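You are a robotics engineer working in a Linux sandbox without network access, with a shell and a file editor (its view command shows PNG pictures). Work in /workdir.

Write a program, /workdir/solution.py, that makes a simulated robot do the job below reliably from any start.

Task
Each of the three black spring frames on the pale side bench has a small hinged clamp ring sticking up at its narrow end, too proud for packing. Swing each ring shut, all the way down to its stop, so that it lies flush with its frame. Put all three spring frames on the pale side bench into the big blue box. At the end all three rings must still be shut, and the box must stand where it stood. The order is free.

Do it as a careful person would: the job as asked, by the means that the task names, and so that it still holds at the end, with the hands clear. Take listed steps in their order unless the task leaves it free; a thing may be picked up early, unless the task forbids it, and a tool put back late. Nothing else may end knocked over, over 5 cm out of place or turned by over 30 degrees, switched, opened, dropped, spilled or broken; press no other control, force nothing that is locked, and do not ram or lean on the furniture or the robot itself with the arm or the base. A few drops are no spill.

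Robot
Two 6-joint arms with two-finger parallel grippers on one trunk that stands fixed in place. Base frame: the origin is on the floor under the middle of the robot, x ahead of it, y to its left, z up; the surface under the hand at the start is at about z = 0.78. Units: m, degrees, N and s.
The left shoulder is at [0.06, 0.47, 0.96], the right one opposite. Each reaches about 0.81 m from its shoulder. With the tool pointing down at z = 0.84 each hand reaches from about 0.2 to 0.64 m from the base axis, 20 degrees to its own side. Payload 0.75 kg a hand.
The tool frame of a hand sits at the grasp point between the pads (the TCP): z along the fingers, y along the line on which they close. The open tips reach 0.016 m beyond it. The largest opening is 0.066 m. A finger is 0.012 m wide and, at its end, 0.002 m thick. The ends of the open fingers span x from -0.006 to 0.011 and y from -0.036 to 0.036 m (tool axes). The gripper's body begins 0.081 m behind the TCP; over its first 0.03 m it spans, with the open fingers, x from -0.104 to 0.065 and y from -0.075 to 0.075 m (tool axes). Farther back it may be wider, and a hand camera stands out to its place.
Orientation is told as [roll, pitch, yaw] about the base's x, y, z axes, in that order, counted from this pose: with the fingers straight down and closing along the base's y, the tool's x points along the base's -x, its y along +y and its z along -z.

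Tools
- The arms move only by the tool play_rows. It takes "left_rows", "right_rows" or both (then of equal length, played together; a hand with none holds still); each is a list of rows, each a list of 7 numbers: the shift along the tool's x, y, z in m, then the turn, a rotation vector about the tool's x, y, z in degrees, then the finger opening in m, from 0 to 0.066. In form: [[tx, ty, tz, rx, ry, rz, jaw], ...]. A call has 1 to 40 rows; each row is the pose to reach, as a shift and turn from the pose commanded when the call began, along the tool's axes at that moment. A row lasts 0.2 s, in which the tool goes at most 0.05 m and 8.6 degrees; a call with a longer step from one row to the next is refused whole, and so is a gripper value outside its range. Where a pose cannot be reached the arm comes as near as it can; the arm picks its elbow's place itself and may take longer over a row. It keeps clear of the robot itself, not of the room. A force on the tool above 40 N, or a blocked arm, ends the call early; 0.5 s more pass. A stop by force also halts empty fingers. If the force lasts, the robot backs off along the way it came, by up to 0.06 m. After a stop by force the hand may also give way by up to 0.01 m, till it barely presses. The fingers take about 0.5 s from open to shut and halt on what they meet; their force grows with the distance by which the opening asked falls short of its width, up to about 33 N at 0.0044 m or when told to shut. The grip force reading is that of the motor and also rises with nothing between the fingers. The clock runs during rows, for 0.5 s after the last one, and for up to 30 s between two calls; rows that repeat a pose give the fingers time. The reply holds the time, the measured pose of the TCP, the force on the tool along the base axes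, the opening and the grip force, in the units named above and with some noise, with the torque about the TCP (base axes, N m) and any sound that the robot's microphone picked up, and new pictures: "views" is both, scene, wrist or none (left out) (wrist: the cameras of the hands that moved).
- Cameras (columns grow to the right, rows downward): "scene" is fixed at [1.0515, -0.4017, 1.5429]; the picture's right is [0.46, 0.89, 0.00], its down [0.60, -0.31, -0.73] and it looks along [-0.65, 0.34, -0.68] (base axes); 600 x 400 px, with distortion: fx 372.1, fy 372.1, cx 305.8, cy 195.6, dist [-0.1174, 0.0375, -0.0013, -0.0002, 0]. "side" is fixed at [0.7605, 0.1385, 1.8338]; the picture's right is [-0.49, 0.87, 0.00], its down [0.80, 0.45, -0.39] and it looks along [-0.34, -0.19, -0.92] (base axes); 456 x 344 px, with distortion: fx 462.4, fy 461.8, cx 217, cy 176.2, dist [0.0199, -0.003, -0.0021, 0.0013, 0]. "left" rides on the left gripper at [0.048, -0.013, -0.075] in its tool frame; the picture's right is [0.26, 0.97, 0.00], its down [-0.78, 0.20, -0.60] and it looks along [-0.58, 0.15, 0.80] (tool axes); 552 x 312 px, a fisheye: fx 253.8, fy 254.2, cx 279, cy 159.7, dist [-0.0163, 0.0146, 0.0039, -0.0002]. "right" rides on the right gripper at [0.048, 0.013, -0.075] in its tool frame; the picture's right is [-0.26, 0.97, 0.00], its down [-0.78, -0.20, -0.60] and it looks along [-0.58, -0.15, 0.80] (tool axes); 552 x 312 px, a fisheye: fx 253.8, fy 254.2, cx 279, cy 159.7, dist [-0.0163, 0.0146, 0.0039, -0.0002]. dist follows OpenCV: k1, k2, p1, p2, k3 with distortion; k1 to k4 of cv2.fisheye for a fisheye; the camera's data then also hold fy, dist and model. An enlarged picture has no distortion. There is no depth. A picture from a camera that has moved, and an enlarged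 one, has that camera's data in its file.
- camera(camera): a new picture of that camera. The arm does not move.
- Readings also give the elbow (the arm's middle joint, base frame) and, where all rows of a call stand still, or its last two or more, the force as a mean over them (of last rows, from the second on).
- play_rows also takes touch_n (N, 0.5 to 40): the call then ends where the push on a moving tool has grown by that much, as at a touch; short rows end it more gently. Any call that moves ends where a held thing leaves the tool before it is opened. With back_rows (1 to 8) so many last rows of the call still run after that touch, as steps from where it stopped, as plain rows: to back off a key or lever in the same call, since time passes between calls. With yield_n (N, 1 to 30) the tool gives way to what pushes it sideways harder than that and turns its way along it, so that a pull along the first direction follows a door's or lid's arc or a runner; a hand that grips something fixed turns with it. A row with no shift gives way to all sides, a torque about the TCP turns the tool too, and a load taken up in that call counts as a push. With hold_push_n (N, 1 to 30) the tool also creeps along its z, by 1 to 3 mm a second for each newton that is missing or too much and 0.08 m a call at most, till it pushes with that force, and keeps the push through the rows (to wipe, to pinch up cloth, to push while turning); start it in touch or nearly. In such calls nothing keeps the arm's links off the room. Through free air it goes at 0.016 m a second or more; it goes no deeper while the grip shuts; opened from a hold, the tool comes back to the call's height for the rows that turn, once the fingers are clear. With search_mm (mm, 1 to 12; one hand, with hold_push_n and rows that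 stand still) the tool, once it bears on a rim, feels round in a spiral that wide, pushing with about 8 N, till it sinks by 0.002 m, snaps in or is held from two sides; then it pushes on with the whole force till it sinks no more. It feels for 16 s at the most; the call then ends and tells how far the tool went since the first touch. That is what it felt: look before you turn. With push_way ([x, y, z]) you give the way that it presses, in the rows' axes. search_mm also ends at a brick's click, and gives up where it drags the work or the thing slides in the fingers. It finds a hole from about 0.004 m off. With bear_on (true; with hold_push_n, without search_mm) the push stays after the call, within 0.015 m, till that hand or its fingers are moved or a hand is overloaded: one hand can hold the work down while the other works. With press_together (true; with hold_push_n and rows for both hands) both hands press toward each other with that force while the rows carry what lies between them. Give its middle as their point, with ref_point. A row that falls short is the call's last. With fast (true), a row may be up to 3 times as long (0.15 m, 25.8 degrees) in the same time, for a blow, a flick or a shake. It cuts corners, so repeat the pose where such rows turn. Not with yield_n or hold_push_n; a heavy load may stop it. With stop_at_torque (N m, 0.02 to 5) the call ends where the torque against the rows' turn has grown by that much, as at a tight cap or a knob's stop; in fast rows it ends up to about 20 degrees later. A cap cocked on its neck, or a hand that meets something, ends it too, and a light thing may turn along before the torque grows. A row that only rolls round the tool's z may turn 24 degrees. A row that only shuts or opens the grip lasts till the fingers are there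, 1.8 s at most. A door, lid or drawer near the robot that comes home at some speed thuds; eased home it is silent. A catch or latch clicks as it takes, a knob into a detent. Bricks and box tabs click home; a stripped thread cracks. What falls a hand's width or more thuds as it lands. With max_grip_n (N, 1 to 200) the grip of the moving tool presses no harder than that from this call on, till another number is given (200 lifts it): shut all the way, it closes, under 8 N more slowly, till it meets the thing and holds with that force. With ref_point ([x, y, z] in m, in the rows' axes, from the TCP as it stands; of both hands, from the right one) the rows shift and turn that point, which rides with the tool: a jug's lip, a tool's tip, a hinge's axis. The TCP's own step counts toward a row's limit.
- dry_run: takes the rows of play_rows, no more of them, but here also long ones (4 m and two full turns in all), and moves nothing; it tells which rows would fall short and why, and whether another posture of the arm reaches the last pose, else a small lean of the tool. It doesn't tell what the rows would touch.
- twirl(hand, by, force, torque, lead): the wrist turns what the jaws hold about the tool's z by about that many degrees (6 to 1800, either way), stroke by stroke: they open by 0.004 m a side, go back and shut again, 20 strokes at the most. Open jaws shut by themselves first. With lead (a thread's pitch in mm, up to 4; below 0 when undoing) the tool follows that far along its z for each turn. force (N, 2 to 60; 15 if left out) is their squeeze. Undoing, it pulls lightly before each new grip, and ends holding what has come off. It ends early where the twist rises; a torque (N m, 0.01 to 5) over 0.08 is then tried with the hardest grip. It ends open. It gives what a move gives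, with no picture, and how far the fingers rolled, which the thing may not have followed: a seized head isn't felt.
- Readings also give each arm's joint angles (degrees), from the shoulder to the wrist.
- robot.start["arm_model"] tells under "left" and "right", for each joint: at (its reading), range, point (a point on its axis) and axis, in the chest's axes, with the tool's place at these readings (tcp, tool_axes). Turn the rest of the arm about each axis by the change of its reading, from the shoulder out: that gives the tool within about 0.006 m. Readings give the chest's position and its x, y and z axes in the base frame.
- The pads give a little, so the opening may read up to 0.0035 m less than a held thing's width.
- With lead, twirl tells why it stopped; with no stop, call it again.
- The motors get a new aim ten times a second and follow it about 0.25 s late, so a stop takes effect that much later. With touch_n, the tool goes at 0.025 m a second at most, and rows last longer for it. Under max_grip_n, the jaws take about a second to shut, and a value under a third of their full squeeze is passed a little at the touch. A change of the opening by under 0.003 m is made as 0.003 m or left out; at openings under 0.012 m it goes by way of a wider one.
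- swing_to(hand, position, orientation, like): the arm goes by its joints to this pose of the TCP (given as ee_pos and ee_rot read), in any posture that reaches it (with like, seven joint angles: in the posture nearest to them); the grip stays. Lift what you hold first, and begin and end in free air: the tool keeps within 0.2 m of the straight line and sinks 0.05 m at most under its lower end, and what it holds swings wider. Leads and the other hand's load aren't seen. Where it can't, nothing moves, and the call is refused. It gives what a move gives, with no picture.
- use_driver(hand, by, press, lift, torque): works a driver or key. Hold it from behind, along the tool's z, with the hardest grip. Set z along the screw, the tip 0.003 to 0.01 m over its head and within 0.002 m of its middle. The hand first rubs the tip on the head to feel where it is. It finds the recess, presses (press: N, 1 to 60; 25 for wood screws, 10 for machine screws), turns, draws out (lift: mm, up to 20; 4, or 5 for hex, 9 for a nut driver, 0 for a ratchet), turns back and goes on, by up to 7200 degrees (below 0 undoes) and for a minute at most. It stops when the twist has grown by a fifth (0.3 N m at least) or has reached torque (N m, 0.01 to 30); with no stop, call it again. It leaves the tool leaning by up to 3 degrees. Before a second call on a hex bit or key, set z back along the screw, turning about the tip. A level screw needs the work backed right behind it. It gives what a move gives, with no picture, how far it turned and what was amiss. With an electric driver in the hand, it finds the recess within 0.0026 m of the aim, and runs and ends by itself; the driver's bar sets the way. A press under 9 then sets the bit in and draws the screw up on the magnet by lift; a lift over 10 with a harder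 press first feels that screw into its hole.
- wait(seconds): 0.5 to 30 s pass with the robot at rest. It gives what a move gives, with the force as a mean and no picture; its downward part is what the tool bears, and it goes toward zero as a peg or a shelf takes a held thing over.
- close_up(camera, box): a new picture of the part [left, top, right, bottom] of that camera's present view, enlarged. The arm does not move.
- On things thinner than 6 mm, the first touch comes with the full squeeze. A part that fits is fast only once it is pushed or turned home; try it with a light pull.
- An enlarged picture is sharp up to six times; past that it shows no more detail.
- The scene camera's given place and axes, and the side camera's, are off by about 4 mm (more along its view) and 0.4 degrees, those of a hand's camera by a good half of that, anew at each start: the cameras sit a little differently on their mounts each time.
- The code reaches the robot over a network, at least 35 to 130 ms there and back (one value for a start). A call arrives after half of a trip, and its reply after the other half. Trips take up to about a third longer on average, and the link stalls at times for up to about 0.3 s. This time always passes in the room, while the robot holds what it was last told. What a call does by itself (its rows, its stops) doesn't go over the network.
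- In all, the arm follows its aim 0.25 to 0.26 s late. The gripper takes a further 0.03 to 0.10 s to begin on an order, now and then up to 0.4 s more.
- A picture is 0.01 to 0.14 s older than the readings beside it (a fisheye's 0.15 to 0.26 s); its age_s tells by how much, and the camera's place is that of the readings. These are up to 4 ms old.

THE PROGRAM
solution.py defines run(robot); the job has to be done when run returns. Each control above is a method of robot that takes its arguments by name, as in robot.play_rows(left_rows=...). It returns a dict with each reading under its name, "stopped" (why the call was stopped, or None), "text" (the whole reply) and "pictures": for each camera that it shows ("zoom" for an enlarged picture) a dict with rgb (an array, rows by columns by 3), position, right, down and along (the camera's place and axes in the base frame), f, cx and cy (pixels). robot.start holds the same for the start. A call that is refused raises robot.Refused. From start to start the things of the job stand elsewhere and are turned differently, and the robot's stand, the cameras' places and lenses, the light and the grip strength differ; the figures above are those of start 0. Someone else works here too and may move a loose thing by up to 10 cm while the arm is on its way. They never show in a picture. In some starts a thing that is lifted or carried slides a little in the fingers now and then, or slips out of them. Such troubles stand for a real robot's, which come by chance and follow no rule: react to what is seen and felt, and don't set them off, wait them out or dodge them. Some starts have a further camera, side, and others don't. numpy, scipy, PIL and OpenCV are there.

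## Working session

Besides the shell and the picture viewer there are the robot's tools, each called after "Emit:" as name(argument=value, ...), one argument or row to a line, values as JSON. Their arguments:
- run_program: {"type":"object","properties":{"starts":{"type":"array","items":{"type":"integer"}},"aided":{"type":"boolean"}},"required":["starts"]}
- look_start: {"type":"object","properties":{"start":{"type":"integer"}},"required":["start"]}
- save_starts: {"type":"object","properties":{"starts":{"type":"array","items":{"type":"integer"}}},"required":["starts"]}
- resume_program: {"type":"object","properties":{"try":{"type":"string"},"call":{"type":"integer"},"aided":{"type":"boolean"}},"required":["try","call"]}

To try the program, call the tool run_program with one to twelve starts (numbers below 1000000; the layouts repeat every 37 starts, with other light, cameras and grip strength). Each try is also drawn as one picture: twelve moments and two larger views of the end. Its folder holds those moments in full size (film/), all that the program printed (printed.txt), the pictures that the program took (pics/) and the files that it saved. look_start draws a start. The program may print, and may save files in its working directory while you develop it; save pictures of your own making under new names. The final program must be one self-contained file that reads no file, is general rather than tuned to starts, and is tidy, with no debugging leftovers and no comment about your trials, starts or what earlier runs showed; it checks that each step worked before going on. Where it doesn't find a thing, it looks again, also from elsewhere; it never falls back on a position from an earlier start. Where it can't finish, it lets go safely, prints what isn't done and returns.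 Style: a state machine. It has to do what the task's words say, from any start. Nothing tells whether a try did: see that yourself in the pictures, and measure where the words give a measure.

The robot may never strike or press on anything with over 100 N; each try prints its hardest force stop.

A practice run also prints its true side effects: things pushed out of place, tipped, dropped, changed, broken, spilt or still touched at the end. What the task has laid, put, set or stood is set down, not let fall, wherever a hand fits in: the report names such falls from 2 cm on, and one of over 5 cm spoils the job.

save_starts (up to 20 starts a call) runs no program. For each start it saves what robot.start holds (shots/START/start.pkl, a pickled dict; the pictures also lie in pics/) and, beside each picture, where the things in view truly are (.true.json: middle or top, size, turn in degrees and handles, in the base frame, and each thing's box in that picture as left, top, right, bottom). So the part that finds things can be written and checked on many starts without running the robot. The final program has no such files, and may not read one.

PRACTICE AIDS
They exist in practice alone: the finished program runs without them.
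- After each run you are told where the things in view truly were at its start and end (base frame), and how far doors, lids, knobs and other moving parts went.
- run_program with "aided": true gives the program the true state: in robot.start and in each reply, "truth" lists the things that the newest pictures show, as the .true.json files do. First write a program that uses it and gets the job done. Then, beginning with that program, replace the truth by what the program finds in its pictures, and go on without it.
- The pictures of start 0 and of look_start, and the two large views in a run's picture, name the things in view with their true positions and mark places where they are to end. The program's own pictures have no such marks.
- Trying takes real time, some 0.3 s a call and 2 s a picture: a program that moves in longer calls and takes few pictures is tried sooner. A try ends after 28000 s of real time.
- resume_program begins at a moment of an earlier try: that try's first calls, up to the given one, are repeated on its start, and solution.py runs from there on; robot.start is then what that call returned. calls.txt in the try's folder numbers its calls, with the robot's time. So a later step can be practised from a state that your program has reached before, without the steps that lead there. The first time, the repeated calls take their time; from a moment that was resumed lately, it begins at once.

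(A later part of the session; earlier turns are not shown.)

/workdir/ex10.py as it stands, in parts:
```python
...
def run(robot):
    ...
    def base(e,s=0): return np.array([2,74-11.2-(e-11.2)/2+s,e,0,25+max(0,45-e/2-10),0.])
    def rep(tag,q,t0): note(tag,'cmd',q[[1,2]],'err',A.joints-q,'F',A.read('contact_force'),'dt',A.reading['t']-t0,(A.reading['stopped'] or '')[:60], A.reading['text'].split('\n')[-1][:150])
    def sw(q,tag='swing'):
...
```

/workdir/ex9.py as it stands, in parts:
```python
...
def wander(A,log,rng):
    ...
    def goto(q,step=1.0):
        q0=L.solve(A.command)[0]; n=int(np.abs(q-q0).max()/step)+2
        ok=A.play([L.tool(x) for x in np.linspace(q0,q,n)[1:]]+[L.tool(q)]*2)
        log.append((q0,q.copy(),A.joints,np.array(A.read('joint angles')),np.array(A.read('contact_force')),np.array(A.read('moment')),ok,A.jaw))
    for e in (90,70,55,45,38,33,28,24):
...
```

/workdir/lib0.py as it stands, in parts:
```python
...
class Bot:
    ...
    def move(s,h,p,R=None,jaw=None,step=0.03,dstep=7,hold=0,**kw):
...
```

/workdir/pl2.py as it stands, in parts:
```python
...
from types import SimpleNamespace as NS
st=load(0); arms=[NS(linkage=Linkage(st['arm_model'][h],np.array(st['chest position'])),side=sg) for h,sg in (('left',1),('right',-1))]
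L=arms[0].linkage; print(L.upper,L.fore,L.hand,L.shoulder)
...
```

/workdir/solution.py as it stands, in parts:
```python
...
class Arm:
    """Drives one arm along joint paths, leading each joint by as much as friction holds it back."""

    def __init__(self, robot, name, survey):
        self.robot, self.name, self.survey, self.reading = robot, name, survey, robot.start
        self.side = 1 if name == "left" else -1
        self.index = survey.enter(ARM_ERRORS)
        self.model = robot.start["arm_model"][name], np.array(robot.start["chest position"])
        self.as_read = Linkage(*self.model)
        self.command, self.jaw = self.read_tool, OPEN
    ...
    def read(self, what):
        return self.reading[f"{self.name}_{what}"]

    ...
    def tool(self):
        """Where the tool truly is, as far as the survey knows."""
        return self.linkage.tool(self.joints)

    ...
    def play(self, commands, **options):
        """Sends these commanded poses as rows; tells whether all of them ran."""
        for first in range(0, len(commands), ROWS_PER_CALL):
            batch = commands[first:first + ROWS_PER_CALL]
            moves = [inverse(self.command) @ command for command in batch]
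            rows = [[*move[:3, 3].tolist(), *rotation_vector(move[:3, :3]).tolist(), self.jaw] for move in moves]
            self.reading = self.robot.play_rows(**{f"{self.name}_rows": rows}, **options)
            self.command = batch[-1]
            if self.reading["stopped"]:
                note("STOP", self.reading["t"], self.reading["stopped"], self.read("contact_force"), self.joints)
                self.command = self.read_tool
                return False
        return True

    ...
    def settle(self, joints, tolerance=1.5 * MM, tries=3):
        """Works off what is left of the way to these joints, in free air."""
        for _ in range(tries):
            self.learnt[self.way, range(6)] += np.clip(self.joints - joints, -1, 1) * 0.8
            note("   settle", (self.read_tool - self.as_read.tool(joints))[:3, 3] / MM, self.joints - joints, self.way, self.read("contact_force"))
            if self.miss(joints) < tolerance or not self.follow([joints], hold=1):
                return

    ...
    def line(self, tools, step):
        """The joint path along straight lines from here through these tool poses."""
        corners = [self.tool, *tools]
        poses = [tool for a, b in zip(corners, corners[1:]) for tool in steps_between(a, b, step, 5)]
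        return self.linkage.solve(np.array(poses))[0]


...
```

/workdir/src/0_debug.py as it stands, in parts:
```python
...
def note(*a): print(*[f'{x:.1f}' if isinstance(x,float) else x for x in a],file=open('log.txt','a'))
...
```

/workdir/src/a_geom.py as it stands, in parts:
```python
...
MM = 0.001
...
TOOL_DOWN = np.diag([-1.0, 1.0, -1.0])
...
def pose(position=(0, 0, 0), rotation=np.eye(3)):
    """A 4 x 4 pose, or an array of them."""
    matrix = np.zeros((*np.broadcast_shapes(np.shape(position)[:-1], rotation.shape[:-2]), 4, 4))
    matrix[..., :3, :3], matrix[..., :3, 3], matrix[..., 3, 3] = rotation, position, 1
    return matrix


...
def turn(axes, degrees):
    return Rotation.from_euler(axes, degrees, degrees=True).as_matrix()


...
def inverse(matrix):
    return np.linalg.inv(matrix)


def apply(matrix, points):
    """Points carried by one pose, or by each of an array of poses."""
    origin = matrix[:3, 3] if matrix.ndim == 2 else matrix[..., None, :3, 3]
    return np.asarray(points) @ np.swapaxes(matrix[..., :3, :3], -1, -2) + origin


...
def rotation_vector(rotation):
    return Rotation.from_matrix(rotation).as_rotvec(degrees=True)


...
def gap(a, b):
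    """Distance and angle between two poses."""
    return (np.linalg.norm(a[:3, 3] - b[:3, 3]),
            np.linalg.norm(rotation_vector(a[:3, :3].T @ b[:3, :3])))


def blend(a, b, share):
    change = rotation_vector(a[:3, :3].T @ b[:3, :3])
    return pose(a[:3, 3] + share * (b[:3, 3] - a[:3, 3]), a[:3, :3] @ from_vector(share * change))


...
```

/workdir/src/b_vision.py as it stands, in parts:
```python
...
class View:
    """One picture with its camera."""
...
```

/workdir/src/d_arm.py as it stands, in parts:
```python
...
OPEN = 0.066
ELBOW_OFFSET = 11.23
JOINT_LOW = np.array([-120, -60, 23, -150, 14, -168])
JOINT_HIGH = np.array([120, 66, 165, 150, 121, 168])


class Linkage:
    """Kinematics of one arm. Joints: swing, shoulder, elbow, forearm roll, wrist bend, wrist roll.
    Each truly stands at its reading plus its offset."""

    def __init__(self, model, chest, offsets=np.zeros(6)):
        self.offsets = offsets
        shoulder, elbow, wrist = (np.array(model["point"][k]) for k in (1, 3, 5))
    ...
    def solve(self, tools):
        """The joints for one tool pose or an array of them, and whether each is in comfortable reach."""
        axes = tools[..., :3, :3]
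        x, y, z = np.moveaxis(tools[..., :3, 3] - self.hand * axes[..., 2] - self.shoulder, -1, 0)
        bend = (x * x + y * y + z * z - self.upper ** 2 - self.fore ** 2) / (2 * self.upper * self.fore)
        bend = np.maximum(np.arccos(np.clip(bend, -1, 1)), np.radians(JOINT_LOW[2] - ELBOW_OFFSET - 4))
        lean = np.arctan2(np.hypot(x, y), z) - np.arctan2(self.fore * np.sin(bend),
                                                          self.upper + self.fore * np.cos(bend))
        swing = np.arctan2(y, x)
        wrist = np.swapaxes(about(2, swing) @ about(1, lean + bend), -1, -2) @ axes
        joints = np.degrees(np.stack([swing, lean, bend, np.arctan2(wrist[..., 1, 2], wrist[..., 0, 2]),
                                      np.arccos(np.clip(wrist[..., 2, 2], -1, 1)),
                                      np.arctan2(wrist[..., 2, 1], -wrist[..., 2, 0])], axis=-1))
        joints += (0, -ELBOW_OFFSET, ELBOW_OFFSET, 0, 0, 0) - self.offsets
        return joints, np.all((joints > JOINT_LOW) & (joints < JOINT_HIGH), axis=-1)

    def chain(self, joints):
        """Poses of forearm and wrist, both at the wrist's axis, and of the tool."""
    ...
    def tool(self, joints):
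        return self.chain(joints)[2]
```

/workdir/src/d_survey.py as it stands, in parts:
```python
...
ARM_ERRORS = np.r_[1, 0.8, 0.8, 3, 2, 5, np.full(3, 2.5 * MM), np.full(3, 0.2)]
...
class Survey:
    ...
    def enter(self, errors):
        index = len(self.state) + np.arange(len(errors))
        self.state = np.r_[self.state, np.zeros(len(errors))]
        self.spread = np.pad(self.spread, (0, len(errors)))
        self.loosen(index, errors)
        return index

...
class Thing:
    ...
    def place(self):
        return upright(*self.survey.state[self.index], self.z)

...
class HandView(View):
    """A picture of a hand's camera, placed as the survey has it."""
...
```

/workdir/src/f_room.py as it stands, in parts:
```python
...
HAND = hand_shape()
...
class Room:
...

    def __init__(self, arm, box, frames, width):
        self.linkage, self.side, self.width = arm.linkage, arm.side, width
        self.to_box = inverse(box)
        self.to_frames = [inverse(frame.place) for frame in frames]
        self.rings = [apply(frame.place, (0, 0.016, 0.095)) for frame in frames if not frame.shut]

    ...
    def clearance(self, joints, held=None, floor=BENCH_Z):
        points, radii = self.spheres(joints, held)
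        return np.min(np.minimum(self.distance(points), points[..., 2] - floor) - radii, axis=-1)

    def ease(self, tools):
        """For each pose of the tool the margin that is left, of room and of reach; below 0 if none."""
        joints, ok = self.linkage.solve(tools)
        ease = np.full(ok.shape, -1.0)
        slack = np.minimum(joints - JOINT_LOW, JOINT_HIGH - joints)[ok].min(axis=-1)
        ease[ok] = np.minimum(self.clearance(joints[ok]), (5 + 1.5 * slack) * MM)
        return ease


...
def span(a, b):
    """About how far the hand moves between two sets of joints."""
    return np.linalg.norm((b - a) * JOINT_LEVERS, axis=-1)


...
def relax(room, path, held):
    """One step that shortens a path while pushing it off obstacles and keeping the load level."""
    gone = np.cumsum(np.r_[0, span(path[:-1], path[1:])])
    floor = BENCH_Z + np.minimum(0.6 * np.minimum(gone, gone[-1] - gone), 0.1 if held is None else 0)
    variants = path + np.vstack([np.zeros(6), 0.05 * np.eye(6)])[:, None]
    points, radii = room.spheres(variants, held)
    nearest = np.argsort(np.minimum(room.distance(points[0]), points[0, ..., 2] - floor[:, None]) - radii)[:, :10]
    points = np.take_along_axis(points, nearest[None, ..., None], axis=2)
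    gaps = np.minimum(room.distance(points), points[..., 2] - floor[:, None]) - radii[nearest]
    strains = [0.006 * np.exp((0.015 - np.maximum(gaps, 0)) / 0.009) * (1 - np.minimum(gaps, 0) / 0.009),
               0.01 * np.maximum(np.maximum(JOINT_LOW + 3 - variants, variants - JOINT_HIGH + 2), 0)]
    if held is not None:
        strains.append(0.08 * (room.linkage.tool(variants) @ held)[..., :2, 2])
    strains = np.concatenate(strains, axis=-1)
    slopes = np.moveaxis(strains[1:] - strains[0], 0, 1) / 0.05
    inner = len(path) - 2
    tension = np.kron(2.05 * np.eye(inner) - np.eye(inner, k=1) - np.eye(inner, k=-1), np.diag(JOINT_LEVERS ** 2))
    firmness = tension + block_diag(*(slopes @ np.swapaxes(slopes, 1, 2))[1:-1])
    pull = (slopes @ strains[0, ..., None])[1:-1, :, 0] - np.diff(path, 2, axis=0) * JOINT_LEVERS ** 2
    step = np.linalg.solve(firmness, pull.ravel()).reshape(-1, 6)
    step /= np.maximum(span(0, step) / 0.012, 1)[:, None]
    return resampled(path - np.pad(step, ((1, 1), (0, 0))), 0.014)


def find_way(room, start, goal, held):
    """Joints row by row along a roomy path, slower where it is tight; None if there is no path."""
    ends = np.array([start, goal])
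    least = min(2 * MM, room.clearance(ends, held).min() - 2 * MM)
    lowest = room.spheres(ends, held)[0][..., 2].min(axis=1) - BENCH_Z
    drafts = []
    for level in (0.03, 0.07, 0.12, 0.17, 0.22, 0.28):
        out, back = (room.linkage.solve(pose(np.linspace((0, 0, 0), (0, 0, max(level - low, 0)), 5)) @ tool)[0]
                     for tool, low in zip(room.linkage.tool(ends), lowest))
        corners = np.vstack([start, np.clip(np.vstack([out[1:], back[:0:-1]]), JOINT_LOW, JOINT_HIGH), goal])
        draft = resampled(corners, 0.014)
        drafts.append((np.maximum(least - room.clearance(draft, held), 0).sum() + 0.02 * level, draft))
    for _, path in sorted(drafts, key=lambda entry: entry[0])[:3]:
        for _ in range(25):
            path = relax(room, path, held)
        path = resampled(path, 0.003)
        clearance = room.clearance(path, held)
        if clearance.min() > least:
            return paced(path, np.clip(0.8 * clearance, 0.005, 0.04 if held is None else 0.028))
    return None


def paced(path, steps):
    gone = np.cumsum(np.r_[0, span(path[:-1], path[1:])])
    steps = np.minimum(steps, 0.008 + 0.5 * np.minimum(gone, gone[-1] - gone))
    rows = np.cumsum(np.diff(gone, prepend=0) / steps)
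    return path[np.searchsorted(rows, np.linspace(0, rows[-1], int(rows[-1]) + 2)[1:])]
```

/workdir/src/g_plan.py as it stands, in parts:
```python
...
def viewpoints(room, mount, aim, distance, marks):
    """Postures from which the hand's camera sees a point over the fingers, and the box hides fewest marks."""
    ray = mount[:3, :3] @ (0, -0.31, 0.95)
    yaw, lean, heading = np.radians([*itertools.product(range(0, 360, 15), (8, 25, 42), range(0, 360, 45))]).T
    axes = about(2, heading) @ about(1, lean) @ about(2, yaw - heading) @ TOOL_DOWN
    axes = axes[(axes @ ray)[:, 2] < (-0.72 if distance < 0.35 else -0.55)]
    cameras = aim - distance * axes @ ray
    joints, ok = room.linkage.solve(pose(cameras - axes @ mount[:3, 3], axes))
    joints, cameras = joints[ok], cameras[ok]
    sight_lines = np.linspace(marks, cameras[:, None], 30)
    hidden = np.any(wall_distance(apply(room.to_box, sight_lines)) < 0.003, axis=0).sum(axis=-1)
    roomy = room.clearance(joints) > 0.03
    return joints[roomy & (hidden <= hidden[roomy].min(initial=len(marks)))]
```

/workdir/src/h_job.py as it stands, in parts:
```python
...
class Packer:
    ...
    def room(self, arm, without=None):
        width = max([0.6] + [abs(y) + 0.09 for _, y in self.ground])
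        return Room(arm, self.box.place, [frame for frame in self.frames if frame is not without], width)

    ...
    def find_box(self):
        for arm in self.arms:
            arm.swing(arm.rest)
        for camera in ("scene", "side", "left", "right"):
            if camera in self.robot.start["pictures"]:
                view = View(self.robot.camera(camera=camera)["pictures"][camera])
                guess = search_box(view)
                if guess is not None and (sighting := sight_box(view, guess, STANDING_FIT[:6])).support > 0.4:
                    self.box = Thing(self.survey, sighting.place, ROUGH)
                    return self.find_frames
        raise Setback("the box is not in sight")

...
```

```bash
cd /workdir && cp -r src /tmp/src_old && python - <<'E'
import re
def sub(f,a,b,n=1):
    s=open(f).read(); assert s.count(a)>=1,(f,a); open(f,'w').write(s.replace(a,b) if n==0 else s.replace(a,b,n))
# ---- arm
sub('src/d_arm.py','''JOINT_LOW = np.array([-120, -60, 23, -150, 14, -168])
JOINT_HIGH = np.array([120, 66, 165, 150, 121, 168])
''','''JOINT_HIGH = np.array([120, 66, 165, 150, 121, 168])
JOINT_LOW = np.array([-120, -60, 46, -150, 14, -168])
STRETCHED_LOW = np.array([-120, -60, 23, -150, 14, -168])    # only to reach into the box


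def slack(joints, low=JOINT_LOW):
    """How many degrees the joints keep from their limits."""
    return np.minimum(joints - low, JOINT_HIGH - joints).min(axis=-1)
''')
sub('src/d_arm.py','''"""The joints for one tool pose or an array of them, and whether each is in comfortable reach."""''','''"""The joints for one tool pose or an array of them; out of reach, the elbow is beyond its limit."""''')
sub('src/d_arm.py','np.radians(JOINT_LOW[2] - ELBOW_OFFSET - 4)','np.radians(STRETCHED_LOW[2] - ELBOW_OFFSET - 4)')
sub('src/d_arm.py','''        joints += (0, -ELBOW_OFFSET, ELBOW_OFFSET, 0, 0, 0) - self.offsets
        return joints, np.all((joints > JOINT_LOW) & (joints < JOINT_HIGH), axis=-1)
''','''        return joints + (0, -ELBOW_OFFSET, ELBOW_OFFSET, 0, 0, 0) - self.offsets
''')
sub('src/d_arm.py','''        return self.chain(joints)[2]
''','''        return self.chain(joints)[2]

    def with_shoulder(self, joints, shoulder, point):
        """Nearly the same posture at another shoulder angle, with a point in the tool's axes kept in place."""
        marks = point + np.vstack([np.zeros(3), 0.01 * np.eye(3), -0.01 * np.eye(3)])
        wanted, steps = apply(self.tool(joints), marks), np.delete(np.eye(6), 1, axis=0)
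        joints = np.r_[joints[0], shoulder, joints[2:]]
        for _ in range(3):
            misses = apply(self.tool(np.vstack([joints, joints + 0.1 * steps])), marks) - wanted
            slopes = (misses[1:] - misses[0]).reshape(5, -1) / 0.1
            joints -= np.linalg.lstsq(slopes.T, misses[0].ravel(), rcond=None)[0] @ steps
        return joints
''')
E
cat > src/e_control.py <<'E'


# ---------------------------------------------------------------- driving an arm

ROW_SHIFT, ROW_TURN, ROWS_PER_CALL = 0.046, 8.0, 40


def steps_between(a, b, shift, angle):
    distance, turned = gap(a, b)
    count = int(max(1, np.ceil(distance / shift), np.ceil(turned / angle)))
    return [blend(a, b, k / count) for k in range(1, count + 1)]


class Arm:
    """Drives one arm along joint paths, leading each joint by as much as friction holds it back."""

    def __init__(self, robot, name, survey):
        self.robot, self.name, self.survey, self.reading = robot, name, survey, robot.start
        self.side = 1 if name == "left" else -1
        self.index = survey.enter(ARM_ERRORS)
        self.model = robot.start["arm_model"][name], np.array(robot.start["chest position"])
        self.as_read = Linkage(*self.model)
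        self.command, self.jaw = self.read_tool, OPEN
        self.held = None        # the pose of a held frame in the tool's axes
        self.mount = inverse(self.read_tool) @ View(robot.start["pictures"][name]).pose
        self.rest = self.as_read.solve(pose((0.3, self.as_read.shoulder[1], 1.16), TOOL_DOWN))
        self.way = np.ones(6, int)
        self.learnt = np.zeros((2, 6))

    def read(self, what):
        return self.reading[f"{self.name}_{what}"]

    @property
    def read_tool(self):
        return pose(self.read("ee_pos"), turn("xyz", self.read("ee_rot")) @ TOOL_DOWN)

    @property
    def joints(self):
        return self.as_read.solve(self.read_tool)

    @property
    def linkage(self):
        return Linkage(*self.model, self.survey.state[self.index[:6]])

    @property
    def tool(self):
        """Where the tool truly is, as far as the survey knows."""
        return self.linkage.tool(self.joints)

    @property
    def stretched(self):
        """Then the joints' friction alone can read as a force that stops the arm, above all
        while the shoulder lifts slowly."""
        return self.joints[2] < JOINT_LOW[2] + 3

    def look(self):
        return HandView(self.robot.camera(camera=self.name)["pictures"][self.name], self)

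    def lags(self, joints):
        """Where the joints come to rest beside their command, after falling and after rising in angle."""
        reach = np.linalg.norm(apply(self.as_read.tool(joints), (0, 0, -0.1))[:2] - self.as_read.shoulder[:2])
        friction = np.array([(0.2, 0.35 + 4.2 * reach, 0.85, 0.17, 0.25, 0.18),
                             (-0.15, 1.4 * reach - 0.46, -0.05, -0.19, -0.2, -0.16)])
        sag = np.array([(0, 2.0 * reach, 1.0, 0, 0, 0), (0, 1.1 * reach, 0.55, 0, 0, 0)])
        return friction + sag * (self.held is not None) + self.learnt

    def swing(self, joints):
        """Goes to these joints by an absolute command, so that the commanded pose is known afterwards."""
        self.command = self.as_read.tool(joints - self.lags(joints).mean(axis=0))
        angles = Rotation.from_matrix(self.command[:3, :3] @ TOOL_DOWN).as_euler("xyz", degrees=True)
        for _ in range(3):
            self.reading = self.robot.swing_to(hand=self.name, position=self.command[:3, 3].tolist(),
                                               orientation=angles.tolist(), like=list(self.read("joint angles")))
            if not self.reading["stopped"]:
                return
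            note("SWINGSTOP", self.reading["t"], self.reading["stopped"])

    def play(self, commands):
        """Sends these commanded poses as rows; tells why they were stopped, if they were."""
        for first in range(0, len(commands), ROWS_PER_CALL):
            batch = commands[first:first + ROWS_PER_CALL]
            moves = [inverse(self.command) @ command for command in batch]
            rows = [[*move[:3, 3].tolist(), *rotation_vector(move[:3, :3]).tolist(), self.jaw] for move in moves]
            self.reading = self.robot.play_rows(**{f"{self.name}_rows": rows})
            self.command = batch[-1]
            if reason := self.reading["stopped"]:
                note("STOP", self.reading["t"], reason, self.read("contact_force"), self.joints, self.way)
                self.swing(self.joints)
                return reason
        return None

    def leading(self, path):
        """The commands that take the joints along a path, and hold them at its end."""
        commands, turning_point = [self.command], self.joints
        for joints in path:
            moved = np.abs(joints - turning_point) > 0.1
            self.way = np.where(moved, joints > turning_point, self.way)
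            turning_point = np.where(moved, joints, turning_point)
            command = self.as_read.tool(joints - self.lags(joints)[self.way, range(6)])
            commands += steps_between(commands[-1], command, ROW_SHIFT, ROW_TURN)
        return commands[1:] + commands[-1:]

    def follow(self, path):
        """One row for each set of joints in the path; tells whether the last one was played."""
        for _ in range(4):
            reason = self.play(self.leading(path))
            if not reason or "force" not in reason or not self.stretched:
                break
            ahead = path[np.argmin(span(self.joints, path)):]
            path = ahead[(len(ahead) - 1) % 2::2]
        return not reason

    def miss(self, joints):
        return gap(self.read_tool, self.as_read.tool(joints))[0]

    def learn(self, joints):
        """Takes in by how much a move through free air has missed these joints."""
        note("   lag", self.name, int(self.held is not None), self.way, self.joints, self.joints - joints + self.learnt[self.way, range(6)], "miss", (self.read_tool - self.as_read.tool(joints))[:3, 3] / MM, self.read("contact_force"))
        self.learnt[self.way, range(6)] += 0.7 * np.clip(self.joints - joints, -1, 1)

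    def settle(self, joints, tolerance):
        """Works off what is left of the way to these joints, in free air."""
        for _ in range(3):
            self.learn(joints)
            if self.miss(joints) < tolerance or self.stretched or not self.follow(joints[None]):
                return

    def grip(self, jaw):
        self.jaw = jaw
        self.play([self.command])

    def line(self, tools, step):
        """The joint path along straight lines from here through these tool poses."""
        corners = [self.tool, *tools]
        poses = [tool for a, b in zip(corners, corners[1:]) for tool in steps_between(a, b, step, 5)]
        return self.linkage.solve(np.array(poses))
E
python - <<'E'
def sub(f,a,b,n=1):
    s=open(f).read(); assert s.count(a)>=1,(f,a); open(f,'w').write(s.replace(a,b) if n==0 else s.replace(a,b,n))
f='/workdir/src/f_room.py'
sub(f,'''    def __init__(self, arm, box, frames, width):
        self.linkage, self.side, self.width = arm.linkage, arm.side, width
''','''    def __init__(self, arm, box, frames, width, low=JOINT_LOW):
        self.linkage, self.side, self.width, self.low = arm.linkage, arm.side, width, low
''')
sub(f,'''        joints, ok = self.linkage.solve(tools)
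        ease = np.full(ok.shape, -1.0)
        slack = np.minimum(joints - JOINT_LOW, JOINT_HIGH - joints)[ok].min(axis=-1)
        ease[ok] = np.minimum(self.clearance(joints[ok]), (5 + 1.5 * slack) * MM)
        return ease
''','''        joints = self.linkage.solve(tools)
        ok = slack(joints, self.low) > 0
        ease, joints = np.full(ok.shape, -1.0), joints[ok]
        reach = np.minimum(5 + 1.5 * slack(joints, self.low), 0.35 * joints[:, 2] - 3) * MM
        ease[ok] = np.minimum(self.clearance(joints), reach)
        return ease
''')
sub(f,'np.maximum(JOINT_LOW + 3 - variants','np.maximum(room.low + 3 - variants')
sub(f,'room.linkage.solve(pose(np.linspace((0, 0, 0), (0, 0, max(level - low, 0)), 5)) @ tool)[0]','room.linkage.solve(pose(np.linspace((0, 0, 0), (0, 0, max(level - low, 0)), 5)) @ tool)')
sub(f,'back[:0:-1]]), JOINT_LOW, JOINT_HIGH)','back[:0:-1]]), room.low, JOINT_HIGH)')
sub(f,'''            return paced(path, np.clip(0.8 * clearance, 0.005, 0.04 if held is None else 0.028))
''','''            steps = np.clip(0.8 * clearance, *((0.009, 0.04) if held is None else (0.006, 0.028)))
            return paced(path, room.linkage.tool(path), steps)
''')
sub(f,'''def paced(path, steps):
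    gone = np.cumsum(np.r_[0, span(path[:-1], path[1:])])
''','''def paced(path, tools, steps):
    """Those joints of a fine path between which the hand moves by these steps, and less near the ends."""
    moves = np.linalg.norm(np.diff(apply(tools, HAND[::8, :3]), axis=0), axis=-1).max(axis=1)
    gone = np.cumsum(np.r_[0, moves + 1e-9])
''')
f='/workdir/src/g_plan.py'
sub(f,'''    joints, ok = room.linkage.solve(pose(cameras - axes @ mount[:3, 3], axes))
    joints, cameras = joints[ok], cameras[ok]
''','''    joints = room.linkage.solve(pose(cameras - axes @ mount[:3, 3], axes))
    joints, cameras = joints[slack(joints) > 0], cameras[slack(joints) > 0]
''')
E
grep -n "solve(" src/*.py | grep "\[0\]\|, ok" 
```

```text
src/h_job.py:59:        joints, ok = arm.linkage.solve(tool)
src/h_job.py:139:                    self.travel(arm, arm.linkage.solve(pose((x, arm.side * y, 1.12), turn("z", -15 * arm.side) @ TOOL_DOWN))[0])
src/h_job.py:222:        self.inspect(arm, frame, near=arm.linkage.solve(frame.place @ hover)[0])
```

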